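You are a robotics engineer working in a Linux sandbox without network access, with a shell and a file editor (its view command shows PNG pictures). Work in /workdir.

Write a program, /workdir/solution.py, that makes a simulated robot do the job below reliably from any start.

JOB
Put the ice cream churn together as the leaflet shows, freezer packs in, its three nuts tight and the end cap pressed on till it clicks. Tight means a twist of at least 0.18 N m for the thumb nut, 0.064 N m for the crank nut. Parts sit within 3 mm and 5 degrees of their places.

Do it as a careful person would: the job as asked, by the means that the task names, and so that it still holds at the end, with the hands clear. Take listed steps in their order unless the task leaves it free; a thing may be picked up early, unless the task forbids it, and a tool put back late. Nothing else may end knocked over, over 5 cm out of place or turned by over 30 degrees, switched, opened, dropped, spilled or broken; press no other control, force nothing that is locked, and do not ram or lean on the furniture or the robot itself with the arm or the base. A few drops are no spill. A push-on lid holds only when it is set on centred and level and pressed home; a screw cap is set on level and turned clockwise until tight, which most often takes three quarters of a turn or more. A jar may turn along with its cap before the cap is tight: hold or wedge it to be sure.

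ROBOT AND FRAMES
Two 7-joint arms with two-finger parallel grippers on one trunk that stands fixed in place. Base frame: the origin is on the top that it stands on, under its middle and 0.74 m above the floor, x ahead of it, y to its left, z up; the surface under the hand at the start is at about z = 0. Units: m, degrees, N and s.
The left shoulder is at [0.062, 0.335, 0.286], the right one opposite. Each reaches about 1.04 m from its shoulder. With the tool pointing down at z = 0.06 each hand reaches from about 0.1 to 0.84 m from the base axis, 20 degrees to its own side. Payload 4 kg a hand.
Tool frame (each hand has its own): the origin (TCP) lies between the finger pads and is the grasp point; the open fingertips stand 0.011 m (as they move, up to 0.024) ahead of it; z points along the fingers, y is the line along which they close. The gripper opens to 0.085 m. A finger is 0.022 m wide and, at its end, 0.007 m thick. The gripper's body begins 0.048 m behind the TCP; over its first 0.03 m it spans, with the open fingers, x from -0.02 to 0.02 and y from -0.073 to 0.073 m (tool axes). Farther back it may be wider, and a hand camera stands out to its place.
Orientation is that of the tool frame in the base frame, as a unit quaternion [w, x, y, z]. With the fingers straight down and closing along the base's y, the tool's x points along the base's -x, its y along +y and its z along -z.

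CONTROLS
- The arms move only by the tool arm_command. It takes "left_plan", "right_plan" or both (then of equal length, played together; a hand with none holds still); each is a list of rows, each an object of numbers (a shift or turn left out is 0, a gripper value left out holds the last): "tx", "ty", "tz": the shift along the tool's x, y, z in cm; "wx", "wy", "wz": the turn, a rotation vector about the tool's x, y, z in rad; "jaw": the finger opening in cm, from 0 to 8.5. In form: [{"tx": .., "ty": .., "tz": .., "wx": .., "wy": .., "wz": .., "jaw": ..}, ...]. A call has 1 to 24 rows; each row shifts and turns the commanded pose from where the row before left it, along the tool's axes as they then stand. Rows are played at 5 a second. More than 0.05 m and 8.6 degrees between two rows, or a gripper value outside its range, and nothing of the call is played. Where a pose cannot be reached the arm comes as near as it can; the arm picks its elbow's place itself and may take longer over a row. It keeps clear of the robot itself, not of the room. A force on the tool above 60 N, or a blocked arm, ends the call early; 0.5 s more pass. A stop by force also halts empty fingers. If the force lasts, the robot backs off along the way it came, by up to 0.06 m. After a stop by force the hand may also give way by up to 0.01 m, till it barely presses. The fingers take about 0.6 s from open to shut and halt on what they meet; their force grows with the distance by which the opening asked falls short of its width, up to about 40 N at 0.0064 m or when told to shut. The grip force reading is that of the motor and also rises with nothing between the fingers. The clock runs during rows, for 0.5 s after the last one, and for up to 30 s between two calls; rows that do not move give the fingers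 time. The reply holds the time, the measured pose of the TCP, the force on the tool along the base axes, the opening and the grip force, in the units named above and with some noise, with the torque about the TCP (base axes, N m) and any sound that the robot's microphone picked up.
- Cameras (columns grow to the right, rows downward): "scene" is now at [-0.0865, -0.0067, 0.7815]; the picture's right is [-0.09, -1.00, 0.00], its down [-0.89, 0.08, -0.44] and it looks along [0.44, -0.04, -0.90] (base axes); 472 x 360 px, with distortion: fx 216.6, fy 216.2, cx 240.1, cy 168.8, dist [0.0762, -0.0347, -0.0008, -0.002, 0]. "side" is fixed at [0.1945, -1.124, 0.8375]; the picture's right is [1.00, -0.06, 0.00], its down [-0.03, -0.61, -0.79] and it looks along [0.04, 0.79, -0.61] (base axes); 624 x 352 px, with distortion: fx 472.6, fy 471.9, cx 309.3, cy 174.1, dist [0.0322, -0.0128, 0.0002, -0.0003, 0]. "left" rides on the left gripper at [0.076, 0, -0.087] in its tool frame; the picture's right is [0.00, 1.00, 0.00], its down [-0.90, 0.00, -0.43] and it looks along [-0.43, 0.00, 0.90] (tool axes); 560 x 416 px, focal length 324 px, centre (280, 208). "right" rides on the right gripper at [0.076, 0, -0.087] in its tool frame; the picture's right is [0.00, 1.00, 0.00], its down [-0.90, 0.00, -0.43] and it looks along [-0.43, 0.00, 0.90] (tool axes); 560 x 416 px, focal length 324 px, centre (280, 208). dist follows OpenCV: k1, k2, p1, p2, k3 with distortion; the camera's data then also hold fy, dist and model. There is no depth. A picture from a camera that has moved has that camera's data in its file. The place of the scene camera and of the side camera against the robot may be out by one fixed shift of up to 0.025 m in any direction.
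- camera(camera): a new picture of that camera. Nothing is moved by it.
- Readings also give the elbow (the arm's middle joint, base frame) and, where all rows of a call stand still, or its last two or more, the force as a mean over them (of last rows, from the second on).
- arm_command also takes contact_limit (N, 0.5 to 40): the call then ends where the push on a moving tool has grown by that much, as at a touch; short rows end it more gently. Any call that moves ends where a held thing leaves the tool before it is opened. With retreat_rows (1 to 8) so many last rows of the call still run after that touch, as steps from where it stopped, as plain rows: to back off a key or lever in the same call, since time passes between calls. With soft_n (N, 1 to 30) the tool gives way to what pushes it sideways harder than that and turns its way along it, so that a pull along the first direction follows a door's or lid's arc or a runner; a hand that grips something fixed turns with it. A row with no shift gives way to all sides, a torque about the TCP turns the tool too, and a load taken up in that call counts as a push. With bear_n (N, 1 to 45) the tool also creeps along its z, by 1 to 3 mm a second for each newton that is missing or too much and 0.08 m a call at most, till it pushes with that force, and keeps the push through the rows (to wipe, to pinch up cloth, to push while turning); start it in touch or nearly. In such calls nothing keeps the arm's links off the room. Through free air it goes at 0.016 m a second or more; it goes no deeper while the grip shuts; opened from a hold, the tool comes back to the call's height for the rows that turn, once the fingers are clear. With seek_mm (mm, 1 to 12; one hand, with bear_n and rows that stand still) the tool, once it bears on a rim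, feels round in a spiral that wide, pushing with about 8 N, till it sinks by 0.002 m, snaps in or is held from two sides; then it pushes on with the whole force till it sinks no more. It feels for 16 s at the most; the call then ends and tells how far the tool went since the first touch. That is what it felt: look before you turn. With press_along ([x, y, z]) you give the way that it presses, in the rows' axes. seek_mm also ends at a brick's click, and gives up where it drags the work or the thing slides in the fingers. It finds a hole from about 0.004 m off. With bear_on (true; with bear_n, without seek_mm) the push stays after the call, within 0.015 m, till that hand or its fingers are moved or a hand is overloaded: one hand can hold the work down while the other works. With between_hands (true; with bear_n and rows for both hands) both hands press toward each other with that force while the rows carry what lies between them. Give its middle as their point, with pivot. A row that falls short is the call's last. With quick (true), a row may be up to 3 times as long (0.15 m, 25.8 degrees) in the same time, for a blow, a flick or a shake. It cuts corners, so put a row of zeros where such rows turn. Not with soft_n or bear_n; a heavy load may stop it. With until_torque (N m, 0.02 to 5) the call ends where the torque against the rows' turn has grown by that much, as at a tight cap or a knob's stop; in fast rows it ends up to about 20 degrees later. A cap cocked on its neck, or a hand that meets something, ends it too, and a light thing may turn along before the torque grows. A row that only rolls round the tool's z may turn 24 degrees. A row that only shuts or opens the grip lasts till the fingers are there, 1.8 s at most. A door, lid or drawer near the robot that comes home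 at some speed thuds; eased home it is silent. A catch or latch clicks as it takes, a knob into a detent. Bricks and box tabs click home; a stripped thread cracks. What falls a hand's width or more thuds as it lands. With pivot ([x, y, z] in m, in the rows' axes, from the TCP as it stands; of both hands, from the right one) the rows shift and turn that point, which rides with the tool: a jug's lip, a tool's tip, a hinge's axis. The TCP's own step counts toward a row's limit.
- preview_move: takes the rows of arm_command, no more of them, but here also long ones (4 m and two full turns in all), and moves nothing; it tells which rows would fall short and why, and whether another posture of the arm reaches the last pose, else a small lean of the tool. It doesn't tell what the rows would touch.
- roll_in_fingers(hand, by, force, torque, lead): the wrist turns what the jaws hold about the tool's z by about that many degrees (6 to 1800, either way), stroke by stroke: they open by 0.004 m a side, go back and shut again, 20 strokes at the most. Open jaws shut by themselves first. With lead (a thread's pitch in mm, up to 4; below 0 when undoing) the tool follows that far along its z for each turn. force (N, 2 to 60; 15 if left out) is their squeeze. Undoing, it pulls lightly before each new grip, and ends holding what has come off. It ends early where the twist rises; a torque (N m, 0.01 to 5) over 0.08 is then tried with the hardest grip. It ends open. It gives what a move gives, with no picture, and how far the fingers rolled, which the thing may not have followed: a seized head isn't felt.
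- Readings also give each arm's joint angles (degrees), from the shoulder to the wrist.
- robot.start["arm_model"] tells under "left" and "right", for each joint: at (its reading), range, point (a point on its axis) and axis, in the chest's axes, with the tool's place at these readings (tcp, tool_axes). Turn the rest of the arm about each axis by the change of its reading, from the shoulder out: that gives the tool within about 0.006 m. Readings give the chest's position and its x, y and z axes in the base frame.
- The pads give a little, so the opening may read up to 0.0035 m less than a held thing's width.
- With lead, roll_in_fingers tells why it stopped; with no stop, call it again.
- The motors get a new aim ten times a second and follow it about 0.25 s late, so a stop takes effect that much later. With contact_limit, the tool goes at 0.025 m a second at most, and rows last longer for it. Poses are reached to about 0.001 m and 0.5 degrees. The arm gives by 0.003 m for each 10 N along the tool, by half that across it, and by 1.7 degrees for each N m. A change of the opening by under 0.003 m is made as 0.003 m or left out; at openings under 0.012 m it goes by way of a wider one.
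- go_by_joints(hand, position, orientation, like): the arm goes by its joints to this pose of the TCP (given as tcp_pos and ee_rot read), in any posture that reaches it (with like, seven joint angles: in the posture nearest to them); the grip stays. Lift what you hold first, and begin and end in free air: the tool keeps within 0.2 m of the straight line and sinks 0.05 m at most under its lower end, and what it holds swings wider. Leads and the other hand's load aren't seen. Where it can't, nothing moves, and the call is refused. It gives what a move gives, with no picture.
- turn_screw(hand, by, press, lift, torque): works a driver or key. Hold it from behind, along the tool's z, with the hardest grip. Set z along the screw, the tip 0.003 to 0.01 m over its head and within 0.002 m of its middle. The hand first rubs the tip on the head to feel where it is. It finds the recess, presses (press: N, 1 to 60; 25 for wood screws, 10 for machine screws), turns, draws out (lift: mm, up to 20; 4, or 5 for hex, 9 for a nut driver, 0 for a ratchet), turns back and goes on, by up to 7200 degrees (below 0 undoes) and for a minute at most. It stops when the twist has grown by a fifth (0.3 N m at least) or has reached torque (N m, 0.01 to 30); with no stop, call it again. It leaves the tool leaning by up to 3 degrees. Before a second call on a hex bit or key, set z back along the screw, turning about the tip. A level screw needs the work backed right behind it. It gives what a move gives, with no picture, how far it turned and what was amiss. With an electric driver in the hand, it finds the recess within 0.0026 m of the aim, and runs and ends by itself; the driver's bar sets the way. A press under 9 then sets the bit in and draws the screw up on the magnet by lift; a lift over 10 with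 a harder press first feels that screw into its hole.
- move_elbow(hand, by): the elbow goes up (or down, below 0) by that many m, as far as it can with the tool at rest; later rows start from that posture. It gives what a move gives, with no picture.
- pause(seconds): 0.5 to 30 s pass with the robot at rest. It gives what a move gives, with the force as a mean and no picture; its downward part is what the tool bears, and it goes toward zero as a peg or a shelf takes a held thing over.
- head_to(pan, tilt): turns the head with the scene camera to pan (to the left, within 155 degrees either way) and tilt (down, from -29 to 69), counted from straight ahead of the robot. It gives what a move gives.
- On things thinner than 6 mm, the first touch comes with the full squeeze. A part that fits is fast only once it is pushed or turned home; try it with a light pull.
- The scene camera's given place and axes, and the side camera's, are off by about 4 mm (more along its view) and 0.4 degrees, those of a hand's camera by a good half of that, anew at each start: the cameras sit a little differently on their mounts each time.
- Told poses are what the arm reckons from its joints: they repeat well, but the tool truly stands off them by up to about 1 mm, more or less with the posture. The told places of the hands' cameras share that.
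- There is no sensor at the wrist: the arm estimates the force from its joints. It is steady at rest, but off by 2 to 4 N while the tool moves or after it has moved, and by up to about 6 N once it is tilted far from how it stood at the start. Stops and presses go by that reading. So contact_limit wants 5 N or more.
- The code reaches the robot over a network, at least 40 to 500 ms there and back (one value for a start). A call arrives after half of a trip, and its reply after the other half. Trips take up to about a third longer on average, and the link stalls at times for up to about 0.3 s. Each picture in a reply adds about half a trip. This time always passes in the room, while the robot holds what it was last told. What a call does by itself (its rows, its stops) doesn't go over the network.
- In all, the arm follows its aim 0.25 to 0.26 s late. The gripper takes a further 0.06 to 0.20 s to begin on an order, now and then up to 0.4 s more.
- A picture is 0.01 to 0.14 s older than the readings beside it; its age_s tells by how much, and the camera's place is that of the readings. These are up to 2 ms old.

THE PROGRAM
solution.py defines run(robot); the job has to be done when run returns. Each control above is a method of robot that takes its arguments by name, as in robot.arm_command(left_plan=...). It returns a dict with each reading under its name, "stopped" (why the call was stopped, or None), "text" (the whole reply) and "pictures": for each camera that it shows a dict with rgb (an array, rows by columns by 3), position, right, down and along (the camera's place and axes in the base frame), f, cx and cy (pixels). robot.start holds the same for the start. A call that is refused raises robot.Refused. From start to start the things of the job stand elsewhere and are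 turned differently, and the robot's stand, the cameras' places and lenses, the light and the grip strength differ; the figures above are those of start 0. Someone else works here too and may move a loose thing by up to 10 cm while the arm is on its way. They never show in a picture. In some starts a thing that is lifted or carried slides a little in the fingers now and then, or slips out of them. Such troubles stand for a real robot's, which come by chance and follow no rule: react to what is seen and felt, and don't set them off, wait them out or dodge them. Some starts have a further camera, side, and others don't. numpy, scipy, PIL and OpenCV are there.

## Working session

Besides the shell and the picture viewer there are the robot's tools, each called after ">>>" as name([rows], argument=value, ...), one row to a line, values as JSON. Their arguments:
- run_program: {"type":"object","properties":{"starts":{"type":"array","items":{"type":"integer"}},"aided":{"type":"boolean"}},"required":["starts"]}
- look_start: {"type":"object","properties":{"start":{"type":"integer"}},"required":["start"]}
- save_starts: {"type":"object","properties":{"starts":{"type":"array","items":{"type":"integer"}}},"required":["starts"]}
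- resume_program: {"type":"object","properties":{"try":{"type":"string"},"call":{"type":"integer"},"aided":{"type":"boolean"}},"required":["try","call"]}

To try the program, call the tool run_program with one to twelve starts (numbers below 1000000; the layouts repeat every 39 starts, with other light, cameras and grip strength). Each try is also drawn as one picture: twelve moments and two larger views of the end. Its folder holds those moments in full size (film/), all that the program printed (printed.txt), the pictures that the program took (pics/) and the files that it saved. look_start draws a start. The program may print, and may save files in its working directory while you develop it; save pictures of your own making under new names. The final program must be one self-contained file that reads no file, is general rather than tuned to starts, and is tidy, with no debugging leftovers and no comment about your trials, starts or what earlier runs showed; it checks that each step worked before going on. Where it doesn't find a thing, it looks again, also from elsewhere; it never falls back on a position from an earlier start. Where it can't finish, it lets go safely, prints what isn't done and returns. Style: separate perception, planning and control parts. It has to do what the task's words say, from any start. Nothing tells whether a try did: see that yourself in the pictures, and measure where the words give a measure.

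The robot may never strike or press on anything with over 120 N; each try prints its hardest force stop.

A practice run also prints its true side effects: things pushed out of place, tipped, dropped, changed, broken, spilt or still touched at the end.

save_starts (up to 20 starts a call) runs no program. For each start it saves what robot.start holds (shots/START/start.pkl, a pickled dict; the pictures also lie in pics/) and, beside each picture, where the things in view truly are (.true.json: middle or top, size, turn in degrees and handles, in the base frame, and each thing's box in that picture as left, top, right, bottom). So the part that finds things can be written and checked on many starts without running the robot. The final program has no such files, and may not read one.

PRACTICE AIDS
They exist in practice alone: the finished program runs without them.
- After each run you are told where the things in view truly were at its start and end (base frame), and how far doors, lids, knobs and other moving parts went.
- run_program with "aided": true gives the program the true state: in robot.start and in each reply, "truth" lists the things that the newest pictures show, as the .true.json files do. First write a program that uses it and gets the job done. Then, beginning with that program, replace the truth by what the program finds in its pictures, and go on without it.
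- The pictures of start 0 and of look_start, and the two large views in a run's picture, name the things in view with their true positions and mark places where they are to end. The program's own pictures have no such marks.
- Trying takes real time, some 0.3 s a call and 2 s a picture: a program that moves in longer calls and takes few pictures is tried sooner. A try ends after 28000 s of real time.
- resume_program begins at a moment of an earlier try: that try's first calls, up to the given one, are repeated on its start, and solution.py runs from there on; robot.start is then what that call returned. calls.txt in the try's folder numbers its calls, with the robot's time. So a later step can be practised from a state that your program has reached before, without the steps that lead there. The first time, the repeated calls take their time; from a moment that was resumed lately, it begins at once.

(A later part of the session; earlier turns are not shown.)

```bash
cd /workdir/dev; cat mkscenes.py; cat p1.py; ls ../tmp | head -50; ls ../runs | wc -l; cat ../build.sh; cat lg.sh
```

```text
from p1 import *
import os
out=pickle.load(open('/workdir/tmp/scenes.pkl','rb')) if os.path.exists('/workdir/tmp/scenes.pkl') else {}
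for s in range(39):
    if s in out: continue
    fs=[f for f in glob.glob(f'/workdir/runs/0*_start{s}/state01.pkl') if int(f.split('/')[-2][:3])>=14]
    if fs:
        st=pickle.load(open(sorted(fs)[-1],'rb')); out[s]={k:st[k] for k in('start','things','clutter','table')}
    elif s in SURV:
        job=mk(s); d=pickle.load(open(f'/workdir/shots/{s}/start.pkl','rb'))
        out[s]=dict(start=dict(d,pictures={k:d['pictures'][k] for k in('left','right')}),things=[(t.kind.name,t.pose,0.8) for t in job.scene.things],clutter=job.scene.clutter,table=job.scene.table)
    else: print('missing',s); continue
    t=out[s]['table']; W=Scene().table.shape[1]
    if t.shape[1]<W:
        pad=np.zeros((t.shape[0],W-t.shape[1]),np.uint8); pad[:,:13]=t[:,-8:-7]; t=np.c_[t,pad]; t[:,-pad.shape[1]-7:-pad.shape[1]]=t[:,-pad.shape[1]-8:-pad.shape[1]-7]; out[s]['table']=t
    print(s,len(out[s]['things']),t.shape,end=' | ')
pickle.dump(out,open('/workdir/tmp/scenes.pkl','wb'))
# offline planning check on surveyed starts
from f1 import *
import types
def note(*a): pass
K={k.name:k for k in SEARCH_ORDER}
def mk(s):
    d=pickle.load(open(f'/workdir/shots/{s}/start.pkl','rb'))
    job=Job(types.SimpleNamespace(start=d)); vs=load(s); job.scene.outline_table(vs)
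    job.scene.things+=[Thing(K[n],p) for n,p in pickle.load(open(f'/workdir/tmp/found{s}.pkl','rb'))]
    job.churn=job.scene.all_of(TUB); return job
def teleport(arm,tool,w=None):
    q=arm.kinematics.solve(tool); r=dict(arm.readings); x,y,z,ww=Rotation.from_matrix(tool[:3,:3]).as_quat()
    r[arm.side+'_ee_rot']=[ww,x,y,z]; r[arm.side+'_tcp_pos']=tool[:3,3]; r[arm.side+'_joint angles']=q
    if w is not None: r[arm.side+'_width']=w
    arm.readings=r
def simulate(job,s,verbose,only=None):
    for a in job.arms: teleport(a,a.parking)
    for seat in SEATS:
        if not job.loose(seat.kind): print(s,'missing',seat.kind.name); return
        t0=time.time()
        try: seat=job.prepared(seat)
        except Trouble as e: print(s,e); seat=replace(seat,parent=job.built(seat.carrier),arms=tuple(job.arms))
        things=job.loose(seat.kind); thing=things[0]; tp=time.time()-t0
        if seat.kind in(CRANK,CRANK_NUT) and verbose: print(s,seat.kind.name,seat.yaws[:4],[a.side for a in seat.arms],f'{tp:.1f}s')
        for k in range(4):
            t0=time.time(); tr=job.planner.transfer(things,seat); t1=time.time()
            if tr is None: print(s,seat.kind.name,'NO PLAN',thing.middle.round(3),round(tilt_of(thing.pose)),f'{t1-t0:.1f}s'); break
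            thing=tr.thing; things=[thing]; final=tr.goals.final
            p=tr.pick; arm=p.arm; teleport(job.other(arm),job.other(arm).parking); teleport(arm,arm.pose,max(p.opening,0.05))
            r1=job.planner.route(arm,p.standoff); teleport(arm,p.tool,p.hold.width*MM); arm.load=Load(thing,p.hold,p.in_hand); job.scene.things.remove(thing)
            tool=tr.goal@inverse(p.in_hand); r2=job.planner.route(arm,raised(tool,seat.goals.rise if final else 0.04))
            if verbose or not final or tr.cost>9 or not r1 or not r2 or len(r1[1])+len(r2[1])>3 or t1-t0>8:
                print(s,seat.kind.name,thing.middle.round(2),f'tilt {tilt_of(thing.pose):.0f}',arm.side,'pitch',p.pitch,f'slope {180-tilt_of(p.tool):.0f} open {p.opening/MM-p.hold.width:.0f} cost {p.cost:.1f} {tr.cost:.1f}','final' if final else tr.goal[:3,3].round(2),[r and f'{r[0][2,3]:.2f}/{len(r[1])}' for r in(r1,r2)],f'{t1-t0:.1f}s {time.time()-t1:.1f}s')
            if final and seat.kind is CRANK_NUT:
                teleport(arm,tool); h=job.planner.steadying(arm,seat.parent.pose)
                r=h and job.planner.route(h.arm,h.standoff)
                print(s,'holder',h and (h.arm.side,h.pitch,round(h.cost,1)),r and f'{r[0][2,3]:.2f}/{len(r[1])}')
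            arm.load=None; job.scene.things.append(thing); thing.pose=tr.goal; teleport(arm,raised(tool,0.05))
            if final: break
        thing.pose=raised(seat.nearest(thing.pose),-seat.drop*MM); job.churn.append(thing)
def state(run,name):
    st=pickle.load(open(f'/workdir/runs/{run}/state{name}.pkl','rb'))
    job=Job(types.SimpleNamespace(start=st['start']))
    job.scene.things+=[Thing(K[n],p,s) for n,p,s in st['things']]; job.churn=[job.scene.things[i] for i in st['churn']]
    job.scene.clutter,job.scene.table=st['clutter'],st['table']
    for a,d in zip(job.arms,st['arms']): a.camera.__dict__.update(d['cam']); a.readings=d['readings']
    return job
if __name__=='__main__':
    for s in [int(a) for a in sys.argv[1:] if a!='-v']:
        t0=time.time(); simulate(mk(s),s,'-v' in sys.argv); print(s,f'{time.time()-t0:.0f}s')
a.txt
allt.pkl
b.txt
found0.pkl
found1.pkl
found12.pkl
found16.pkl
found19.pkl
found21.pkl
found24.pkl
found29.pkl
found30.pkl
found38.pkl
found4.pkl
found5.pkl
found7.pkl
found9.pkl
log.txt
m.png
m2.png
ma.txt
mb.txt
mk.txt
mock
scenes0.png
scenes1.png
scenes2.png
scenes3.png
src_017
src_old
61
#!/bin/bash
cd /workdir; cat src/*.py "$@" > solution.py
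#!/bin/bash
# lg.sh run from-pattern lines width [r: keep refits]
sed -E 's/: the force on the tool changed.*tool got//' /workdir/runs/$1/log.txt | grep -v -E "${5:-    refit}" | awk -v p="$2" '$0~p{f=1} f' | head -${3:-60} | cut -c1-${4:-200}
```

```bash
cd /workdir/dev; export OMP_NUM_THREADS=1 OPENBLAS_NUM_THREADS=1; timeout 500 python mkscenes.py 2>&1 | tail -5; ls -la ../tmp/scenes.pkl; cd ..; ./build.sh dev/trace.py; python -c "import solution"; cd dev; timeout 70 python mock.py 25 | tail
```

```text
0 22 (601, 281) | 1 22 (601, 281) | 2 22 (601, 281) | 3 22 (601, 281) | 4 22 (601, 281) | 5 22 (601, 281) | 6 22 (601, 281) | 7 22 (601, 281) | 8 22 (601, 281) | 9 22 (601, 281) | 10 22 (601, 281) | 11 22 (601, 281) | 12 22 (601, 281) | 13 22 (601, 281) | 14 22 (601, 281) | 15 22 (601, 281) | 16 22 (601, 281) | 17 22 (601, 281) | 18 22 (601, 281) | 19 22 (601, 281) | 20 22 (601, 281) | 21 22 (601, 281) | 22 22 (601, 281) | 23 22 (601, 281) | 24 22 (601, 281) | 25 22 (601, 281) | 26 22 (601, 281) | 27 22 (601, 281) | 28 22 (601, 281) | 29 22 (601, 281) | 30 22 (601, 281) | 31 22 (601, 281) | 32 22 (601, 281) | 33 22 (601, 281) | 34 22 (601, 281) | 35 22 (601, 281) | 36 22 (601, 281) | missing 37
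38 22 (601, 281) | -rw-r--r-- 1 agent agent 60002907 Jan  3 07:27 ../tmp/scenes.pkl
fails 0 of 1 runs; cpu [63]
```

>>> run_program(starts=[39,40,43,44,46,48,51,55,58,60,63,68])

```text
start 39: the program ran to its end; ended at 299 s after 145 calls; force stops 0; side effects: none; picture: runs/018_start39/film.png
truly, at the start (base frame, m): churn tub middle [0.268, -0.034, 0.084], turned 13.0 degrees; cream can middle [0.406, 0.334, 0.067], turned -37.0 degrees; dasher shaft middle [0.462, 0.15, 0.101], turned -90.0 degrees; paddle middle [0.25, -0.304, 0.022], turned -46.0 degrees; paddle middle [0.35, -0.306, 0.022], turned -46.0 degrees; paddle middle [0.479, -0.32, 0.022], turned 144.0 degrees; can lid middle [0.096, 0.175, 0.011], turned -76.0 degrees; freezer pack middle [0.22, 0.15, 0.063], turned -90.0 degrees; freezer pack middle [0.393, 0.223, 0.063], turned 39.0 degrees; freezer pack middle [0.314, 0.192, 0.063], turned -105.0 degrees; freezer pack middle [0.482, 0.071, 0.055], turned 110.0 degrees; bridge middle [0.353, -0.211, 0.022], turned -1.0 degrees; bushing middle [0.233, -0.378, 0.017], turned -91.0 degrees; crank middle [0.327, -0.393, 0.04], turned -1.0 degrees; crank grip middle [0.435, -0.425, 0.031], turned 34.0 degrees; thumb nut middle [0.183, 0.318, 0.011], turned 58.0 degrees
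truly, at the end (base frame, m): churn tub middle [0.268, -0.035, 0.084], turned 13.0 degrees; cream can middle [0.269, -0.034, 0.071], turned -98.0 degrees; dasher shaft middle [0.388, 0.045, 0.068], turned -69.0 degrees; paddle middle [0.25, -0.304, 0.022], turned -46.0 degrees; paddle middle [0.35, -0.306, 0.022], turned -46.0 degrees; paddle middle [0.479, -0.32, 0.022], turned 144.0 degrees; can lid middle [0.096, 0.175, 0.011], turned -76.0 degrees; freezer pack middle [0.22, 0.15, 0.063], turned -90.0 degrees; freezer pack middle [0.393, 0.223, 0.063], turned 39.0 degrees; freezer pack middle [0.314, 0.192, 0.063], turned -105.0 degrees; freezer pack middle [0.482, 0.071, 0.055], turned 110.0 degrees; bridge middle [0.353, -0.211, 0.022], turned -1.0 degrees; bushing middle [0.233, -0.378, 0.017], turned -91.0 degrees; crank middle [0.327, -0.393, 0.04], turned -1.0 degrees; crank grip middle [0.435, -0.425, 0.031], turned 34.0 degrees; thumb nut middle [0.183, 0.318, 0.011], turned 58.0 degrees
Stopped, because the shaft cannot be gripped where it lies. Not fitted: shaft, paddle, paddle, paddle, lid, freezer pack, freezer pack, freezer pack, freezer pack, bridge, thumb nut, thumb nut, bushing, crank, crank grip, crank nut, end cap.
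8 troubles

start 40: the program ran to its end; ended at 1456 s after 487 calls; force stops 0; side effects: none; picture: runs/018_start40/film.png
truly, at the start (base frame, m): churn tub middle [0.278, 0.102, 0.084], turned -89.0 degrees; cream can middle [0.466, 0.427, 0.067], turned 151.0 degrees; dasher shaft middle [0.462, 0.3, 0.101], turned -90.0 degrees; paddle middle [0.24, -0.16, 0.022], turned -45.0 degrees; paddle middle [0.34, -0.16, 0.022], turned -45.0 degrees; paddle middle [0.44, -0.16, 0.022], turned -45.0 degrees; can lid middle [0.28, 0.41, 0.019], turned -90.0 degrees; freezer pack middle [0.22, 0.3, 0.063], turned -90.0 degrees; freezer pack middle [0.28, 0.3, 0.063], turned -90.0 degrees; freezer pack middle [0.34, 0.3, 0.063], turned -90.0 degrees; freezer pack middle [0.327, 0.492, 0.063], turned -166.0 degrees; bridge middle [0.34, -0.065, 0.022], turned 0.0 degrees; bushing middle [0.225, -0.235, 0.017], turned -90.0 degrees; crank middle [0.312, -0.326, 0.038], turned -22.0 degrees; crank grip middle [0.469, -0.286, 0.031], turned -90.0 degrees; thumb nut middle [0.09, 0.441, 0.007], turned 93.0 degrees
truly, at the end (base frame, m): churn tub middle [0.278, 0.102, 0.084], turned -89.0 degrees; cream can middle [0.278, 0.102, 0.071], turned 91.0 degrees; dasher shaft middle [0.278, 0.102, 0.107], turned -148.0 degrees; paddle middle [0.278, 0.101, 0.105], turned -59.0 degrees; paddle middle [0.278, 0.102, 0.077], turned -59.0 degrees; paddle middle [0.278, 0.102, 0.049], turned -59.0 degrees; can lid middle [0.278, 0.102, 0.135], turned -137.0 degrees; freezer pack middle [0.235, 0.057, 0.067], turned -45.0 degrees; freezer pack middle [0.234, 0.145, 0.067], turned -135.0 degrees; freezer pack middle [0.323, 0.059, 0.067], turned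 -134.0 degrees; freezer pack middle [0.321, 0.146, 0.067], turned 135.0 degrees; bridge middle [0.278, 0.101, 0.153], turned 91.0 degrees; bushing middle [0.279, 0.1, 0.158], turned -57.0 degrees; crank middle [0.297, 0.071, 0.198], turned -58.0 degrees; crank grip middle [0.316, 0.042, 0.196], turned -54.0 degrees; thumb nut middle [0.277, 0.206, 0.164], turned -3.0 degrees
0 troubles

start 43: the program ran to its end; ended at 1805 s after 590 calls; force stops 0; side effects: none; picture: runs/018_start43/film.png
truly, at the start (base frame, m): churn tub middle [0.288, -0.046, 0.084], turned -94.0 degrees; cream can middle [0.403, 0.312, 0.067], turned -80.0 degrees; dasher shaft middle [0.452, 0.138, 0.101], turned -90.0 degrees; paddle middle [0.207, -0.317, 0.022], turned -71.0 degrees; paddle middle [0.335, -0.328, 0.022], turned -43.0 degrees; paddle middle [0.435, -0.325, 0.022], turned -43.0 degrees; can lid middle [0.058, 0.17, 0.011], turned -119.0 degrees; freezer pack middle [0.21, 0.137, 0.063], turned -90.0 degrees; freezer pack middle [0.27, 0.137, 0.063], turned -90.0 degrees; freezer pack middle [0.309, 0.224, 0.063], turned 110.0 degrees; freezer pack middle [0.458, 0.023, 0.011], turned -124.0 degrees; bridge middle [0.332, -0.233, 0.022], turned 2.0 degrees; bushing middle [0.222, -0.407, 0.017], turned -88.0 degrees; crank middle [0.379, -0.44, 0.04], turned 82.0 degrees; crank grip middle [0.431, -0.434, 0.031], turned -47.0 degrees; thumb nut middle [0.214, 0.337, 0.015], turned -90.0 degrees
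truly, at the end (base frame, m): churn tub middle [0.288, -0.047, 0.084], turned -94.0 degrees; cream can middle [0.288, -0.046, 0.071], turned -129.0 degrees; dasher shaft middle [0.287, -0.046, 0.107], turned -107.0 degrees; paddle middle [0.287, -0.046, 0.049], turned -22.0 degrees; paddle middle [0.287, -0.046, 0.105], turned 68.0 degrees; paddle middle [0.287, -0.046, 0.077], turned 68.0 degrees; can lid middle [0.287, -0.046, 0.135], turned -165.0 degrees; freezer pack middle [0.242, -0.089, 0.067], turned 131.0 degrees; freezer pack middle [0.247, 0.0, 0.067], turned -138.0 degrees; freezer pack middle [0.329, -0.094, 0.067], turned 41.0 degrees; freezer pack middle [0.335, -0.006, 0.067], turned 131.0 degrees; bridge middle [0.288, -0.046, 0.153], turned 86.0 degrees; bushing middle [0.288, -0.046, 0.158], turned -63.0 degrees; crank middle [0.32, -0.056, 0.198], turned -17.0 degrees; crank grip middle [0.353, -0.066, 0.197], turned 42.0 degrees; thumb nut middle [0.295, 0.057, 0.164], turned -121.0 degrees
Stopped, because the end cap does not click. Not fitted: end cap.
3 troubles

start 44: the program ran to its end; ended at 1821 s after 808 calls; force stops 0; side effects: none; picture: runs/018_start44/film.png
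truly, at the start (base frame, m): churn tub middle [0.28, 0.158, 0.084], turned -93.0 degrees; cream can middle [0.452, 0.465, 0.067], turned 164.0 degrees; dasher shaft middle [0.462, 0.35, 0.101], turned -90.0 degrees; paddle middle [0.181, -0.16, 0.021], turned -106.0 degrees; paddle middle [0.315, -0.101, 0.022], turned -135.0 degrees; paddle middle [0.487, -0.132, 0.022], turned -118.0 degrees; can lid middle [0.06, 0.506, 0.011], turned -99.0 degrees; freezer pack middle [0.147, 0.279, 0.011], turned -19.0 degrees; freezer pack middle [0.482, 0.275, 0.055], turned -87.0 degrees; freezer pack middle [0.34, 0.35, 0.063], turned -90.0 degrees; freezer pack middle [0.409, 0.27, 0.055], turned -97.0 degrees; bridge middle [0.34, -0.015, 0.022], turned 0.0 degrees; bushing middle [0.361, -0.288, 0.012], turned -125.0 degrees; crank middle [0.319, -0.197, 0.04], turned 0.0 degrees; crank grip middle [0.44, -0.225, 0.031], turned 149.0 degrees; thumb nut middle [0.225, 0.55, 0.015], turned -90.0 degrees
truly, at the end (base frame, m): churn tub middle [0.274, 0.13, 0.084], turned -93.0 degrees; cream can middle [0.275, 0.13, 0.071], turned 72.0 degrees; dasher shaft middle [0.275, 0.129, 0.107], turned -91.0 degrees; paddle middle [0.275, 0.129, 0.105], turned -2.0 degrees; paddle middle [0.276, 0.129, 0.049], turned -92.0 degrees; paddle middle [0.275, 0.129, 0.077], turned -91.0 degrees; can lid middle [0.275, 0.13, 0.135], turned -131.0 degrees; freezer pack middle [0.32, 0.172, 0.067], turned 132.0 degrees; freezer pack middle [0.228, 0.087, 0.067], turned -48.0 degrees; freezer pack middle [0.316, 0.083, 0.067], turned -138.0 degrees; freezer pack middle [0.232, 0.175, 0.067], turned -137.0 degrees; bridge middle [0.275, 0.13, 0.153], turned 87.0 degrees; bushing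 middle [0.361, -0.288, 0.012], turned -125.0 degrees; crank middle [0.319, -0.197, 0.04], turned 0.0 degrees; crank grip middle [0.44, -0.225, 0.031], turned 149.0 degrees; thumb nut middle [0.27, 0.026, 0.167], turned 18.0 degrees
Stopped, because the thumb nut is nowhere to be seen. Not fitted: thumb nut, bushing, crank, crank grip, crank nut, end cap.
8 troubles

start 46: the program ran to its end; ended at 1836 s after 870 calls; force stops 0; side effects: none; picture: runs/018_start46/film.png
truly, at the start (base frame, m): churn tub middle [0.289, 0.11, 0.084], turned -90.0 degrees; cream can middle [0.415, 0.5, 0.067], turned 94.0 degrees; dasher shaft middle [0.462, 0.3, 0.101], turned -90.0 degrees; paddle middle [0.193, -0.154, 0.022], turned -40.0 degrees; paddle middle [0.349, -0.148, 0.022], turned -157.0 degrees; paddle middle [0.445, -0.312, 0.022], turned -27.0 degrees; can lid middle [0.043, 0.443, 0.011], turned 93.0 degrees; freezer pack middle [0.22, 0.3, 0.063], turned -90.0 degrees; freezer pack middle [0.428, 0.225, 0.055], turned 147.0 degrees; freezer pack middle [0.409, 0.387, 0.063], turned 141.0 degrees; freezer pack middle [0.4, 0.3, 0.063], turned -90.0 degrees; bridge middle [0.34, -0.065, 0.022], turned 0.0 degrees; bushing middle [0.225, -0.235, 0.017], turned -90.0 degrees; crank middle [0.481, -0.202, 0.04], turned -115.0 degrees; crank grip middle [0.341, -0.348, 0.011], turned 178.0 degrees; thumb nut middle [0.225, 0.5, 0.015], turned -90.0 degrees
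truly, at the end (base frame, m): churn tub middle [0.288, 0.109, 0.084], turned -91.0 degrees; cream can middle [0.289, 0.11, 0.071], turned 18.0 degrees; dasher shaft middle [0.289, 0.109, 0.107], turned -164.0 degrees; paddle middle [0.288, 0.11, 0.077], turned 15.0 degrees; paddle middle [0.288, 0.11, 0.049], turned -165.0 degrees; paddle middle [0.289, 0.109, 0.105], turned 17.0 degrees; can lid middle [0.289, 0.11, 0.135], turned 47.0 degrees; freezer pack middle [0.332, 0.154, 0.067], turned -46.0 degrees; freezer pack middle [0.245, 0.154, 0.067], turned 45.0 degrees; freezer pack middle [0.332, 0.065, 0.067], turned 45.0 degrees; freezer pack middle [0.243, 0.066, 0.067], turned 134.0 degrees; bridge middle [0.288, 0.11, 0.153], turned 89.0 degrees; bushing middle [0.288, 0.11, 0.158], turned -60.0 degrees; crank middle [0.299, 0.076, 0.198], turned -74.0 degrees; crank grip middle [0.357, 0.105, 0.035], turned 78.0 degrees; thumb nut middle [0.287, 0.005, 0.164], turned 174.0 degrees
Stopped, because the crank grip is nowhere to be seen. Not fitted: crank grip, crank nut, end cap.
9 troubles

start 48: the program ran to its end; ended at 1873 s after 676 calls; force stops 0; side effects: none; picture: runs/018_start48/film.png
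truly, at the start (base frame, m): churn tub middle [0.247, -0.052, 0.084], turned 174.0 degrees; cream can middle [0.426, 0.33, 0.067], turned -55.0 degrees; dasher shaft middle [0.462, 0.15, 0.101], turned -90.0 degrees; paddle middle [0.24, -0.31, 0.022], turned -45.0 degrees; paddle middle [0.34, -0.31, 0.022], turned -45.0 degrees; paddle middle [0.465, -0.323, 0.022], turned -25.0 degrees; can lid middle [0.088, 0.211, 0.011], turned 160.0 degrees; freezer pack middle [0.22, 0.15, 0.063], turned -90.0 degrees; freezer pack middle [0.28, 0.15, 0.063], turned -90.0 degrees; freezer pack middle [0.314, 0.236, 0.063], turned -88.0 degrees; freezer pack middle [0.472, 0.028, 0.011], turned -2.0 degrees; bridge middle [0.34, -0.215, 0.022], turned 0.0 degrees; bushing middle [0.182, -0.486, 0.014], turned 154.0 degrees; crank middle [0.319, -0.397, 0.04], turned 0.0 degrees; crank grip middle [0.339, -0.463, 0.031], turned -161.0 degrees; thumb nut middle [0.225, 0.35, 0.015], turned -90.0 degrees
truly, at the end (base frame, m): churn tub middle [0.247, -0.053, 0.084], turned 175.0 degrees; cream can middle [0.247, -0.053, 0.071], turned -120.0 degrees; dasher shaft middle [0.247, -0.053, 0.107], turned -163.0 degrees; paddle middle [0.246, -0.053, 0.049], turned -70.0 degrees; paddle middle [0.247, -0.053, 0.105], turned 16.0 degrees; paddle middle [0.247, -0.053, 0.077], turned 17.0 degrees; can lid middle [0.247, -0.053, 0.135], turned 139.0 degrees; freezer pack middle [0.199, -0.094, 0.067], turned -50.0 degrees; freezer pack middle [0.287, -0.101, 0.067], turned -140.0 degrees; freezer pack middle [0.296, -0.014, 0.067], turned -50.0 degrees; freezer pack middle [0.208, -0.005, 0.067], turned 39.0 degrees; bridge middle [0.247, -0.053, 0.153], turned -5.0 degrees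; bushing middle [0.248, -0.053, 0.158], turned 153.0 degrees; crank middle [0.28, -0.043, 0.198], turned 17.0 degrees; crank grip middle [0.313, -0.032, 0.197], turned -142.0 degrees; thumb nut middle [0.144, -0.044, 0.164], turned 156.0 degrees
10 troubles

start 51: the program ran to its end; ended at 1509 s after 506 calls; force stops 0; side effects: none; picture: runs/018_start51/film.png
truly, at the start (base frame, m): churn tub middle [0.293, 0.154, 0.084], turned -87.0 degrees; cream can middle [0.489, 0.528, 0.067], turned 11.0 degrees; dasher shaft middle [0.474, 0.358, 0.101], turned -88.0 degrees; paddle middle [0.207, -0.098, 0.022], turned 169.0 degrees; paddle middle [0.372, -0.131, 0.022], turned -14.0 degrees; paddle middle [0.48, -0.126, 0.022], turned -78.0 degrees; can lid middle [0.288, 0.462, 0.019], turned -88.0 degrees; freezer pack middle [0.232, 0.35, 0.063], turned -88.0 degrees; freezer pack middle [0.292, 0.352, 0.063], turned -88.0 degrees; freezer pack middle [0.439, 0.234, 0.055], turned 54.0 degrees; freezer pack middle [0.412, 0.356, 0.063], turned -88.0 degrees; bridge middle [0.34, -0.015, 0.022], turned 0.0 degrees; bushing middle [0.239, -0.2, 0.017], turned 38.0 degrees; crank middle [0.229, -0.251, 0.04], turned -174.0 degrees; crank grip middle [0.478, -0.213, 0.031], turned 87.0 degrees; thumb nut middle [0.043, 0.44, 0.007], turned 46.0 degrees
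truly, at the end (base frame, m): churn tub middle [0.293, 0.153, 0.084], turned -86.0 degrees; cream can middle [0.293, 0.154, 0.071], turned -46.0 degrees; dasher shaft middle [0.293, 0.153, 0.107], turned -147.0 degrees; paddle middle [0.293, 0.153, 0.105], turned -151.0 degrees; paddle middle [0.293, 0.153, 0.077], turned 31.0 degrees; paddle middle [0.293, 0.154, 0.049], turned -61.0 degrees; can lid middle [0.294, 0.153, 0.135], turned -147.0 degrees; freezer pack middle [0.334, 0.2, 0.067], turned -41.0 degrees; freezer pack middle [0.339, 0.111, 0.067], turned -131.0 degrees; freezer pack middle [0.246, 0.194, 0.067], turned 48.0 degrees; freezer pack middle [0.252, 0.106, 0.067], turned 139.0 degrees; bridge middle [0.293, 0.154, 0.153], turned -87.0 degrees; bushing middle [0.294, 0.153, 0.158], turned 68.0 degrees; crank middle [0.313, 0.124, 0.198], turned -57.0 degrees; crank grip middle [0.332, 0.096, 0.197], turned 125.0 degrees; thumb nut middle [0.3, 0.049, 0.164], turned -68.0 degrees
2 troubles

start 55: the program ran to its end; ended at 1674 s after 565 calls; force stops 0; side effects: none; picture: runs/018_start55/film.png
truly, at the start (base frame, m): churn tub middle [0.275, 0.254, 0.084], turned 12.0 degrees; cream can middle [0.434, 0.548, 0.067], turned 73.0 degrees; dasher shaft middle [0.462, 0.45, 0.101], turned -90.0 degrees; paddle middle [0.181, -0.026, 0.021], turned -83.0 degrees; paddle middle [0.34, -0.01, 0.022], turned -45.0 degrees; paddle middle [0.489, -0.024, 0.022], turned -140.0 degrees; can lid middle [0.097, 0.472, 0.011], turned 15.0 degrees; freezer pack middle [0.22, 0.45, 0.063], turned -90.0 degrees; freezer pack middle [0.28, 0.45, 0.063], turned -90.0 degrees; freezer pack middle [0.34, 0.45, 0.063], turned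 -90.0 degrees; freezer pack middle [0.429, 0.657, 0.063], turned 89.0 degrees; bridge middle [0.34, 0.085, 0.022], turned 0.0 degrees; bushing middle [0.192, 0.102, 0.017], turned -19.0 degrees; crank middle [0.319, -0.097, 0.04], turned 0.0 degrees; crank grip middle [0.449, -0.112, 0.031], turned -61.0 degrees; thumb nut middle [0.18, 0.642, 0.009], turned 145.0 degrees
truly, at the end (base frame, m): churn tub middle [0.274, 0.256, 0.084], turned 10.0 degrees; cream can middle [0.273, 0.256, 0.071], turned -68.0 degrees; dasher shaft middle [0.274, 0.256, 0.107], turned -134.0 degrees; paddle middle [0.273, 0.256, 0.105], turned -139.0 degrees; paddle middle [0.273, 0.256, 0.077], turned 41.0 degrees; paddle middle [0.273, 0.257, 0.049], turned -139.0 degrees; can lid middle [0.274, 0.256, 0.135], turned 68.0 degrees; freezer pack middle [0.223, 0.292, 0.067], turned -125.0 degrees; freezer pack middle [0.309, 0.308, 0.067], turned -35.0 degrees; freezer pack middle [0.325, 0.221, 0.067], turned -126.0 degrees; freezer pack middle [0.238, 0.205, 0.067], turned -35.0 degrees; bridge middle [0.274, 0.257, 0.153], turned 10.0 degrees; bushing middle [0.273, 0.256, 0.158], turned -20.0 degrees; crank middle [0.299, 0.232, 0.198], turned -44.0 degrees; crank grip middle [0.324, 0.209, 0.197], turned -42.0 degrees; thumb nut middle [0.376, 0.274, 0.164], turned 57.0 degrees
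2 troubles

start 58: the program ran to its end; ended at 1792 s after 610 calls; force stops 0; side effects: ch cap is still touched; picture: runs/018_start58/film.png
truly, at the start (base frame, m): churn tub middle [0.314, 0.271, 0.084], turned -4.0 degrees; cream can middle [0.412, 0.639, 0.067], turned -133.0 degrees; dasher shaft middle [0.469, 0.453, 0.101], turned -89.0 degrees; paddle middle [0.187, -0.026, 0.022], turned 135.0 degrees; paddle middle [0.315, 0.017, 0.022], turned -44.0 degrees; paddle middle [0.415, 0.019, 0.022], turned -44.0 degrees; can lid middle [0.038, 0.498, 0.011], turned 57.0 degrees; freezer pack middle [0.227, 0.451, 0.063], turned -89.0 degrees; freezer pack middle [0.431, 0.533, 0.063], turned -131.0 degrees; freezer pack middle [0.347, 0.452, 0.063], turned -89.0 degrees; freezer pack middle [0.334, 0.527, 0.063], turned -128.0 degrees; bridge middle [0.314, 0.112, 0.022], turned 1.0 degrees; bushing middle [0.261, -0.122, 0.017], turned -29.0 degrees; crank middle [0.368, -0.067, 0.04], turned 176.0 degrees; crank grip middle [0.499, -0.096, 0.011], turned -84.0 degrees; thumb nut middle [0.301, 0.657, 0.015], turned -36.0 degrees
truly, at the end (base frame, m): churn tub middle [0.315, 0.271, 0.084], turned -3.0 degrees; cream can middle [0.315, 0.272, 0.071], turned 149.0 degrees; dasher shaft middle [0.316, 0.271, 0.107], turned -85.0 degrees; paddle middle [0.316, 0.271, 0.105], turned -175.0 degrees; paddle middle [0.315, 0.272, 0.077], turned 5.0 degrees; paddle middle [0.315, 0.272, 0.049], turned 6.0 degrees; can lid middle [0.315, 0.271, 0.135], turned 34.0 degrees; freezer pack middle [0.356, 0.225, 0.067], turned -139.0 degrees; freezer pack middle [0.269, 0.23, 0.067], turned 132.0 degrees; freezer pack middle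 [0.361, 0.313, 0.067], turned -49.0 degrees; freezer pack middle [0.274, 0.318, 0.067], turned -138.0 degrees; bridge middle [0.316, 0.272, 0.153], turned -3.0 degrees; bushing middle [0.316, 0.271, 0.158], turned 27.0 degrees; crank middle [0.32, 0.236, 0.198], turned -85.0 degrees; crank grip middle [0.322, 0.202, 0.197], turned -13.0 degrees; thumb nut middle [0.211, 0.277, 0.164], turned 135.0 degrees
Stopped, because the end cap does not click. Not fitted: end cap.
3 troubles

start 60: the program ran to its end; ended at 1588 s after 550 calls; force stops 0; side effects: none; picture: runs/018_start60/film.png
truly, at the start (base frame, m): churn tub middle [0.299, -0.034, 0.084], turned -93.0 degrees; cream can middle [0.501, 0.285, 0.066], turned -2.0 degrees; dasher shaft middle [0.462, 0.15, 0.101], turned -90.0 degrees; paddle middle [0.179, -0.304, 0.02], turned -140.0 degrees; paddle middle [0.399, -0.294, 0.022], turned -90.0 degrees; paddle middle [0.497, -0.361, 0.021], turned -81.0 degrees; can lid middle [0.172, 0.245, 0.017], turned 104.0 degrees; freezer pack middle [0.22, 0.15, 0.063], turned -90.0 degrees; freezer pack middle [0.454, 0.072, 0.055], turned -6.0 degrees; freezer pack middle [0.339, 0.254, 0.063], turned 119.0 degrees; freezer pack middle [0.394, 0.344, 0.063], turned -84.0 degrees; bridge middle [0.34, -0.215, 0.022], turned 0.0 degrees; bushing middle [0.282, -0.33, 0.017], turned -118.0 degrees; crank middle [0.319, -0.397, 0.04], turned 0.0 degrees; crank grip middle [0.197, -0.478, 0.023], turned 126.0 degrees; thumb nut middle [0.225, 0.35, 0.015], turned -90.0 degrees
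truly, at the end (base frame, m): churn tub middle [0.299, -0.033, 0.084], turned -93.0 degrees; cream can middle [0.298, -0.033, 0.071], turned -64.0 degrees; dasher shaft middle [0.299, -0.033, 0.107], turned -156.0 degrees; paddle middle [0.299, -0.033, 0.077], turned -62.0 degrees; paddle middle [0.298, -0.033, 0.049], turned 27.0 degrees; can lid middle [0.299, -0.032, 0.135], turned 130.0 degrees; freezer pack middle [0.253, -0.073, 0.067], turned 131.0 degrees; freezer pack middle [0.257, 0.013, 0.067], turned 41.0 degrees; freezer pack middle [0.341, -0.08, 0.067], turned 42.0 degrees; freezer pack middle [0.346, 0.009, 0.067], turned -49.0 degrees; bridge middle [0.3, -0.032, 0.153], turned -94.0 degrees; bushing middle [0.3, -0.032, 0.158], turned -115.0 degrees; crank middle [0.332, -0.018, 0.198], turned 24.0 degrees; crank grip middle [0.363, -0.003, 0.196], turned 117.0 degrees; thumb nut middle [0.305, 0.071, 0.164], turned -175.0 degrees; thumb nut middle [0.293, -0.137, 0.164], turned -26.0 degrees
1 troubles

start 63: the program ran to its end; ended at 1251 s after 410 calls; force stops 0; side effects: none; picture: runs/018_start63/film.png
truly, at the start (base frame, m): churn tub middle [0.338, 0.258, 0.084], turned -176.0 degrees; cream can middle [0.457, 0.559, 0.067], turned -71.0 degrees; dasher shaft middle [0.447, 0.45, 0.101], turned -87.0 degrees; paddle middle [0.197, -0.01, 0.022], turned 35.0 degrees; paddle middle [0.34, -0.01, 0.022], turned -45.0 degrees; paddle middle [0.46, -0.017, 0.022], turned -111.0 degrees; can lid middle [0.259, 0.549, 0.019], turned -87.0 degrees; freezer pack middle [0.206, 0.435, 0.063], turned -87.0 degrees; freezer pack middle [0.349, 0.537, 0.063], turned -37.0 degrees; freezer pack middle [0.325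, 0.443, 0.063], turned -87.0 degrees; freezer pack middle [0.385, 0.446, 0.063], turned -87.0 degrees; bridge middle [0.34, 0.085, 0.022], turned 0.0 degrees; bushing middle [0.173, -0.144, 0.012], turned -98.0 degrees; crank middle [0.264, -0.134, 0.04], turned 98.0 degrees; crank grip middle [0.409, -0.143, 0.031], turned -140.0 degrees; thumb nut middle [0.259, 0.639, 0.015], turned -87.0 degrees
truly, at the end (base frame, m): churn tub middle [0.337, 0.258, 0.084], turned -176.0 degrees; cream can middle [0.338, 0.258, 0.071], turned -129.0 degrees; dasher shaft middle [0.337, 0.258, 0.107], turned -148.0 degrees; paddle middle [0.337, 0.258, 0.105], turned 122.0 degrees; paddle middle [0.337, 0.258, 0.077], turned 33.0 degrees; paddle middle [0.338, 0.258, 0.049], turned -57.0 degrees; can lid middle [0.337, 0.258, 0.135], turned -142.0 degrees; freezer pack middle [0.29, 0.299, 0.067], turned -131.0 degrees; freezer pack middle [0.379, 0.305, 0.067], turned -41.0 degrees; freezer pack middle [0.383, 0.217, 0.067], turned -131.0 degrees; freezer pack middle [0.296, 0.211, 0.067], turned 139.0 degrees; bridge middle [0.336, 0.257, 0.153], turned 4.0 degrees; bushing middle [0.337, 0.258, 0.158], turned 34.0 degrees; crank middle [0.318, 0.287, 0.198], turned 122.0 degrees; crank grip middle [0.299, 0.316, 0.196], turned -92.0 degrees; thumb nut middle [0.441, 0.265, 0.164], turned -174.0 degrees
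Stopped, because the place of the crank nut is out of reach. Not fitted: crank nut, end cap.
15 troubles

start 68: the program ran to its end; ended at 1888 s after 609 calls; force stops 0; side effects: none; picture: runs/018_start68/film.png
truly, at the start (base frame, m): churn tub middle [0.253, -0.06, 0.084], turned -4.0 degrees; cream can middle [0.383, 0.317, 0.067], turned 20.0 degrees; dasher shaft middle [0.471, 0.163, 0.101], turned -88.0 degrees; paddle middle [0.327, -0.444, 0.022], turned -4.0 degrees; paddle middle [0.34, -0.31, 0.022], turned -45.0 degrees; paddle middle [0.44, -0.31, 0.022], turned -45.0 degrees; can lid middle [0.247, 0.261, 0.019], turned -135.0 degrees; freezer pack middle [0.229, 0.154, 0.063], turned -88.0 degrees; freezer pack middle [0.289, 0.156, 0.063], turned -88.0 degrees; freezer pack middle [0.349, 0.158, 0.063], turned -88.0 degrees; freezer pack middle [0.45, 0.064, 0.055], turned -116.0 degrees; bridge middle [0.34, -0.215, 0.022], turned 0.0 degrees; bushing middle [0.192, -0.205, 0.017], turned -77.0 degrees; crank middle [0.511, -0.503, 0.01], turned 37.0 degrees; thumb nut middle [0.226, 0.354, 0.015], turned -88.0 degrees; thumb nut middle [0.286, 0.356, 0.015], turned -88.0 degrees
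truly, at the end (base frame, m): churn tub middle [0.253, -0.06, 0.084], turned -4.0 degrees; cream can middle [0.252, -0.06, 0.071], turned -46.0 degrees; dasher shaft middle [0.252, -0.06, 0.107], turned -153.0 degrees; paddle middle [0.252, -0.06, 0.077], turned 119.0 degrees; paddle middle [0.252, -0.06, 0.105], turned 29.0 degrees; paddle middle [0.252, -0.06, 0.049], turned 29.0 degrees; can lid middle [0.252, -0.059, 0.135], turned -155.0 degrees; freezer pack middle [0.3, -0.019, 0.067], turned -49.0 degrees; freezer pack middle [0.294, -0.107, 0.067], turned -139.0 degrees; freezer pack middle [0.212, -0.013, 0.067], turned -139.0 degrees; freezer pack middle [0.206, -0.1, 0.067], turned 132.0 degrees; bridge middle [0.252, -0.06, 0.153], turned -4.0 degrees; bushing middle [0.253, -0.059, 0.158], turned 56.0 degrees; crank middle [0.283, -0.044, 0.198], turned 27.0 degrees; crank grip middle [0.314, -0.029, 0.197], turned -179.0 degrees; thumb nut middle [0.149, -0.053, 0.164], turned 174.0 degrees
2 troubles
```

```bash
cd /workdir; dev/lg.sh 018_start39 "step 2" 60 220; for s in 43 58; do echo; echo "#### $s"; dev/lg.sh 018_start$s "step 18" 70 230; done
```

```text
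== step 2 shaft call 47 t 116 real 272 rss 206
  plan left [462.7 149.0 101.0] pitch 0 hold 0 cost 0.197 final 0.4s
  update v16 shaft True [-0.5 0.6 0.0][0.0 -0.0 0.2] tilt 0.00181 score 0.724
  plan left [462.2 149.7 101.0] pitch 0 hold 0 cost 0.267 final 0.4s
  close left w 8.1
  grip 54 w 8.1 [0.1 0.5 -0.5][-0.1 -0.1 0.1]
  # 56 go_b l {} F [0.2 1.4 0.5]  stopped (left hand): the held thing left the tool; the commanded pose is now the measured one
  TROUBLE 56 v16 the shaft slipped out of the fingers
  swing left [40.6 16.9 1.9 83.0 -0.4 80.1 -12.7] [60.3 16.0 0.0 85.3 -0.1 78.5 1.8]
  found v20 shaft [468.4 134.7 98.0] tilt 0.000164 0.509
== step 2 shaft call 66 t 147 real 303 rss 206
  plan left [468.4 134.7 98.0] pitch 0 hold 0 cost 0.254 final 0.3s
  update v21 shaft True [-158.6 -155.1 1.9][57.6 97.6 109.8] tilt 89.6 score 0.613
  update v22 shaft False [0.0 0.0 0.0][0.0 0.0 0.0] tilt 89.6 score 0.613
  TROUBLE 72 v22 the shaft is not where it was
  found v54 shaft [372.4 13.9 7.0] tilt 92.2 0.606
== step 2 shaft call 143 t 262 real 409 rss 260
  plan NONE 4.6s
  TROUBLE 143 v54 the shaft cannot be gripped where it lies
== step 2 shaft call 143 t 262 real 414 rss 260
  plan NONE 4.8s
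  TROUBLE 143 v54 the shaft cannot be gripped where it lies
== step 2 shaft call 143 t 262 real 419 rss 260
  plan NONE 4.7s
  TROUBLE 143 v54 the shaft cannot be gripped where it lies
== step 2 shaft call 143 t 262 real 424 rss 260
  plan NONE 4.7s
  TROUBLE 143 v54 the shaft cannot be gripped where it lies
== step 2 shaft call 143 t 262 real 429 rss 260
  plan NONE 4.3s
  TROUBLE 143 v54 the shaft cannot be gripped where it lies
== step 2 shaft call 143 t 262 real 433 rss 260
  plan NONE 4.5s
  TROUBLE 143 v54 the shaft cannot be gripped where it lies
== end 145 t 299 real 461 rss 260

#### 43
== step 18 end cap call 517 t 1649 real 3258 rss 216
  plan left [165.4 -230.9 10.2] pitch 0 hold 0 cost 2.45 final 0.3s
  update v93 end cap True [2.0 9.6 5.4][25.9 87.8 -120.3] tilt 89.7 score 0.696
  update v94 end cap True [-3.7 -6.6 -0.4][0.5 -0.0 82.8] tilt 90 score 0.663
  plan left [169.8 -230.3 8.6] pitch -75 hold 1 cost 8.42 to [143.5 -197.2 8.8] tilt 90 7.0s
  update v95 end cap True [-2.6 -0.1 -0.1][-0.1 -1.2 1.1] tilt 88.8 score 0.678
  update v95 end cap True [6.2 -0.3 -8.5][-115.9 -15.8 -117.8] tilt 5.51e-05 score 0.686
  plan left [166.3 -230.2 7.1] pitch 10 hold 0 cost 1.73 to [150.0 -200.0 0.0] tilt 0 1.8s
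  close left w 17.5
  grip 532 w 17.5 [0.2 -0.4 -0.7][0.3 -0.0 0.3]
  inhand v96 [-2.2 -0.0 -1.7][-0.0 5.2 0.0] sup 0.606 125
  # 538 arm_ l {'contact_limit': 7} F [0.0 1.1 -0.4]  stopped in row 7 (left hand)
  plan left [150.0 -200.0 7.1] pitch 0 hold 0 cost 0.568 final 0.3s
  update v97 end cap True [1.0 -1.2 0.0][-0.0 -0.0 -0.0] tilt 2.34e-05 score 0.711
  plan left [151.0 -201.2 7.1] pitch 0 hold 0 cost 0.539 final 0.3s
  close left w 17.5
  grip 546 w 17.5 [-0.3 0.4 0.6][0.0 0.1 -0.2]
  inhand v98 [-0.6 0.0 -2.5][0.0 3.8 -0.0] sup 0.597 122
  # 554 arm_ l {'contact_limit': 7} F [0.5 0.1 0.8]  stopped in row 5 (left hand)
  lower False short 8.72 [1.5 -1.7 8.7][-0.3 0.1 0.0]
  inhand v99 [0.5 0.0 -0.7][0.0 1.1 -0.0] sup 0.617 112
  # 562 arm_ l {'contact_limit': 7} F [1.2 0.5 2.3]  stopped in row 5 (left hand)
  lower False short 8.74 [1.9 -0.3 8.7][0.0 -0.4 -0.0]
  # 563 arm_ l {'bear_n': 9, 'seek_mm': 3} F [0.7 1.2 7.7]  the left tool went since the first touch: [0.0, 0.0002, -0.002]
  press 9 False [-0.1 0.5 -1.9][-0.0 0.2 -0.2] [0.3 1.0 4.8]
  # 566 arm_ l {'contact_limit': 7} F [-0.1 1.4 2.5]  stopped in row 7 (left hand)
  lower True short -3.58 [-1.1 0.2 -3.6][0.1 0.2 0.0]
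  press 20 False [1.7 -0.6 -2.7][-0.1 -0.5 -0.0] [1.1 0.2 13.5]
  press 32 False [1.2 -1.2 -0.8][0.0 -0.1 0.1] [1.6 0.7 19.7]
  # 571 arm_ l {} F [1.5 0.4 1.5]  heard: thud
  press 32 False [4.6 -4.5 -15.4][-0.7 -1.1 0.1] [4.6 -1.8 20.3]
  press 45 False [4.7 -5.1 -18.2][-1.1 -1.2 0.1] [3.5 -2.2 29.7]
  press 45 False [-0.2 0.3 -49.7][-0.4 -0.3 -0.0] [0.0 0.9 -1.1]
  TROUBLE 587 v99 the end cap does not click
== end 590 t 1805 real 3582 rss 219

#### 58
== step 18 end cap call 571 t 1716 real 3133 rss 238
  plan right [370.0 -118.6 15.1] pitch 0 hold 0 cost 1.05 final 0.4s
  update v119 end cap True [0.1 1.3 -0.0][0.0 0.0 -0.0] tilt 7.27e-05 score 0.802
  plan right [370.1 -117.3 15.1] pitch 0 hold 0 cost 0.722 final 0.4s
  close right w 17.7
  grip 578 w 17.7 [-0.3 -0.2 0.3][-0.1 -0.1 -0.0]
  inhand v120 [0.3 0.0 -0.4][0.0 -0.6 -0.0] sup 0.773 120
  # 586 arm_ r {'contact_limit': 7} F [0.4 1.1 0.9]  stopped in row 7 (right hand)
  lower True short -0.472 [1.2 -0.6 -0.5][0.0 -0.3 -0.0]
  press 20 False [1.7 -1.3 -8.0][0.5 -0.0 -0.2] [0.5 -4.5 13.6]
  press 32 False [2.2 0.0 -0.9][0.4 -0.4 0.1] [2.2 -6.7 20.9]
  press 32 False [4.6 -0.3 -16.1][0.7 -1.1 -0.2] [1.1 -2.7 19.6]
  press 45 False [6.7 -0.8 -15.8][1.2 -1.2 -0.5] [2.1 -11.0 28.8]
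  press 45 False [3.8 -1.9 -18.5][-0.0 -0.5 -0.2] [1.9 -7.9 28.3]
  TROUBLE 607 v120 the end cap does not click
== end 610 t 1792 real 3336 rss 238
```

```bash
cd /workdir; for s in 40 48 51 55 60 68; do echo "#### $s"; dev/lg.sh 018_start$s "step 18" 200 200 | grep -E 'lower|press|heard|TROUB|measure|inhand' | tail -9; done; grep -h -E 'press [0-9]|heard' runs/017_start{25,27,35}/log.txt | cut -c1-200; sed -n 30,60p dev/lib.py
```

```text
#### 40
  inhand v88 [-0.5 -0.0 0.4][0.0 -0.1 -0.0] sup 0.823 110
  inhand v90 [0.6 -0.0 -1.0][0.0 -0.6 -0.0] sup 0.789 130
  lower True short -0.0537 [1.1 -0.8 -0.1][0.4 0.0 -0.0]
  # 480 arm_ r {'bear_n': 20} F [3.4 -2.9 17.9]  heard: snap
  press 20 True [1.9 0.1 -6.1][-0.0 -0.5 -0.1] [2.3 -0.4 11.3]
  measure v91 end cap [-0.1 0.8 1.5][0.7 0.1 -0.0] sup 0.825 89
#### 48
  inhand v114 [-1.0 0.0 0.4][-0.0 -0.1 -0.0] sup 0.807 85
  inhand v116 [-0.6 -0.1 0.3][-0.0 0.3 0.0] sup 0.73 118
  lower True short -1.59 [1.3 0.9 -1.6][0.3 -0.4 -0.0]
  # 669 arm_ r {'bear_n': 20} F [5.8 1.4 18.9]  heard: snap
  press 20 True [2.6 1.2 -5.0][0.6 -0.2 -0.0] [6.2 2.9 11.6]
  measure v117 end cap [0.8 0.5 0.9][0.1 0.7 0.0] sup 0.768 85
#### 51
  inhand v99 [1.0 -0.0 -0.8][-0.0 -0.6 -0.0] sup 0.701 130
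  lower True short -0.269 [1.4 -1.3 -0.3][0.1 -0.2 -0.0]
  # 499 arm_ r {'bear_n': 20} F [3.8 -5.0 18.1]  heard: snap
  press 20 True [1.8 0.3 -6.2][0.3 -0.4 -0.2] [3.3 -4.3 12.3]
  measure v100 end cap [0.7 0.9 1.3][1.0 0.0 -0.0] sup 0.8 90
#### 55
  inhand v105 [1.5 0.1 -0.4][0.2 4.5 -0.0] sup 0.8 117
  inhand v107 [0.6 -0.1 -1.0][0.0 -0.9 -0.0] sup 0.839 121
  lower False short 7.44 [0.5 -1.8 7.4][-0.2 -0.3 -0.0]
  inhand v108 [0.3 -0.0 -0.5][0.0 0.0 0.0] sup 0.841 121
  lower True short 0.599 [1.1 -0.4 0.6][-0.3 0.1 0.0]
  # 559 arm_ l {'bear_n': 20} F [1.2 -0.9 20.7]  heard: snap
  press 20 True [1.0 -1.3 -4.3][-0.2 -0.3 0.6] [2.3 -2.1 12.8]
  measure v109 end cap [-1.4 1.7 1.4][0.2 0.4 0.0] sup 0.811 84
#### 60
  inhand v98 [0.3 -0.0 -1.0][0.1 -0.2 0.0] sup 0.791 126
  lower True short 0.305 [1.8 0.3 0.3][0.0 -0.2 0.0]
  # 543 arm_ r {'bear_n': 20} F [5.4 1.9 19.9]  heard: snap
  press 20 True [2.1 1.5 -5.3][0.7 -0.5 -0.1] [3.7 1.1 13.2]
  measure v99 end cap [0.2 -1.5 1.1][0.3 0.9 -0.0] sup 0.819 87
#### 68
  inhand v107 [-0.0 0.1 -0.2][-0.0 -0.4 -0.0] sup 0.772 111
  inhand v109 [0.5 -0.0 -1.1][-0.0 -0.9 -0.0] sup 0.772 123
  lower True short 0.255 [1.1 0.8 0.3][0.0 -0.5 0.0]
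  # 602 arm_ r {'bear_n': 20} F [1.1 4.1 19.7]  heard: snap
  press 20 True [2.0 2.0 -5.5][0.8 -0.3 -0.0] [2.1 4.0 12.7]
  measure v110 end cap [0.3 -0.3 1.4][0.2 0.2 -0.0] sup 0.803 85
  press 20 False [0.3 0.2 -0.1][-0.1 -0.1 -0.1]
  # 511 arm_ r {'bear_n': 20} F [2.9 3.8 19.3]  heard: snap
  press 20 True [3.3 2.1 -6.3][0.7 -0.7 -0.0]
  press 20 False [0.3 0.0 -1.6][-0.2 0.2 0.1]
  press 20 False [3.8 1.5 -5.8][0.3 -0.9 0.1]
  press 32 False [2.3 0.3 -1.3][-0.0 -0.4 -0.0]
  press 45 False [1.7 0.1 -1.0][-0.0 -0.5 0.1]
  # 525 arm_ l {} F [4.9 5.5 11.0]  heard: snap
  press 20 False [3.7 1.1 -2.9][0.1 -0.9 0.1]
  press 32 False [2.1 1.2 -2.3][0.1 -0.4 0.0]
  press 45 False [2.2 -0.4 -0.8][0.1 -0.6 0.1]
  press 20 False [0.2 -0.1 -0.1][-0.1 0.2 -0.0]
  press 20 False [3.8 1.3 -5.1][-0.0 -0.9 0.1]
  press 32 False [2.4 -0.6 -2.3][-0.2 -0.3 0.1]
  press 45 False [1.9 -0.2 -1.2][-0.3 -0.5 -0.0]
  # 477 arm_ l {} F [6.0 5.2 11.0]  heard: snap
  press 20 False [1.8 -0.2 -0.7][0.0 -0.4 0.0]
  press 32 False [2.4 0.6 -2.0][-0.1 -0.4 0.0]
  press 45 False [2.3 -0.5 -0.7][-0.1 -0.5 0.0]
    im=cv2.resize(im,None,fx=scale,fy=scale,interpolation=cv2.INTER_CUBIC)
    cols=[(0,255,0),(255,0,255),(0,255,255),(255,255,0)]
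    for k,p in enumerate(pts):
        for u in p:
            q=((u-box[:2]+0.5)*scale-0.5).round().astype(int); cv2.rectangle(im,tuple(q),tuple(q+(scale>2)),cols[k%4],-1)
    return im
def sheet(ims,out='/workdir/tmp/m.png',W=1800,labels=None):
    x=y=h=0; pos=[]
    for im in ims:
        if x+im.shape[1]>W and x: x=0;y+=h;h=0
        pos.append((x,y)); x+=im.shape[1]+2; h=max(h,im.shape[0]+2)
    S=np.zeros((y+h,max(p[0]+i.shape[1] for p,i in zip(pos,ims)),3),np.uint8)
    for k,((x,y),im) in enumerate(zip(pos,ims)):
        S[y:y+im.shape[0],x:x+im.shape[1]]=im
        if labels: cv2.putText(S,str(labels[k]),(x+2,y+12),0,0.42,(255,255,0),1,cv2.LINE_AA)
    Image.fromarray(S).save(out)
def pview(f):
    d=pickle.load(open(f,'rb')); v=View(d['rgb'],d['camera'],d['focal'],d['centre'],d['tool'],d['opening']); v.side=d.get('side'); return v
SURV={int(p.split('start')[1]):p for p in glob.glob('/workdir/runs/009_start*')+glob.glob('/workdir/runs/010_start*')}
def survey(s): return [pview(f) for f in sorted(glob.glob(SURV[s]+'/v??.pkl'))]
ALLT=pickle.load(open('/workdir/tmp/allt.pkl','rb'))
def tview(run,n):
    d=pickle.load(open(f'/workdir/runs/{run}/v{n:03d}.pkl','rb')); v=View(d['rgb'],d['camera'],d['focal'],d['centre'],d['tool'],d['opening'])
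    K={k.name:k for k in SEARCH_ORDER}
    v.side,v.tint,v.robot=d['side'],d['tint'],d['robot']; v.things=[Thing(K[n],p) for n,p in d['things']]
    v.load=d['load'] and Thing(K[d['load'][0]],v.tool@d['load'][1]); return v
def show(run,ns,ov=True,scale=1.0,W=1700):
    ims=[]
    for n in ns:
        v=tview(run,n); items=[t.body for t in v.things if t.kind.loose and v.frames(v.project(t.middle[None]),-150)[0]]+([v.load.body] if v.load else [])
        ims.append(overlay(v,items,scale=scale,box=np.array([0,0,560,416])) if ov and items else cv2.resize(v.rgb,None,fx=scale,fy=scale,interpolation=cv2.INTER_AREA if scale<1 else cv2.INTER_CUBIC))
```

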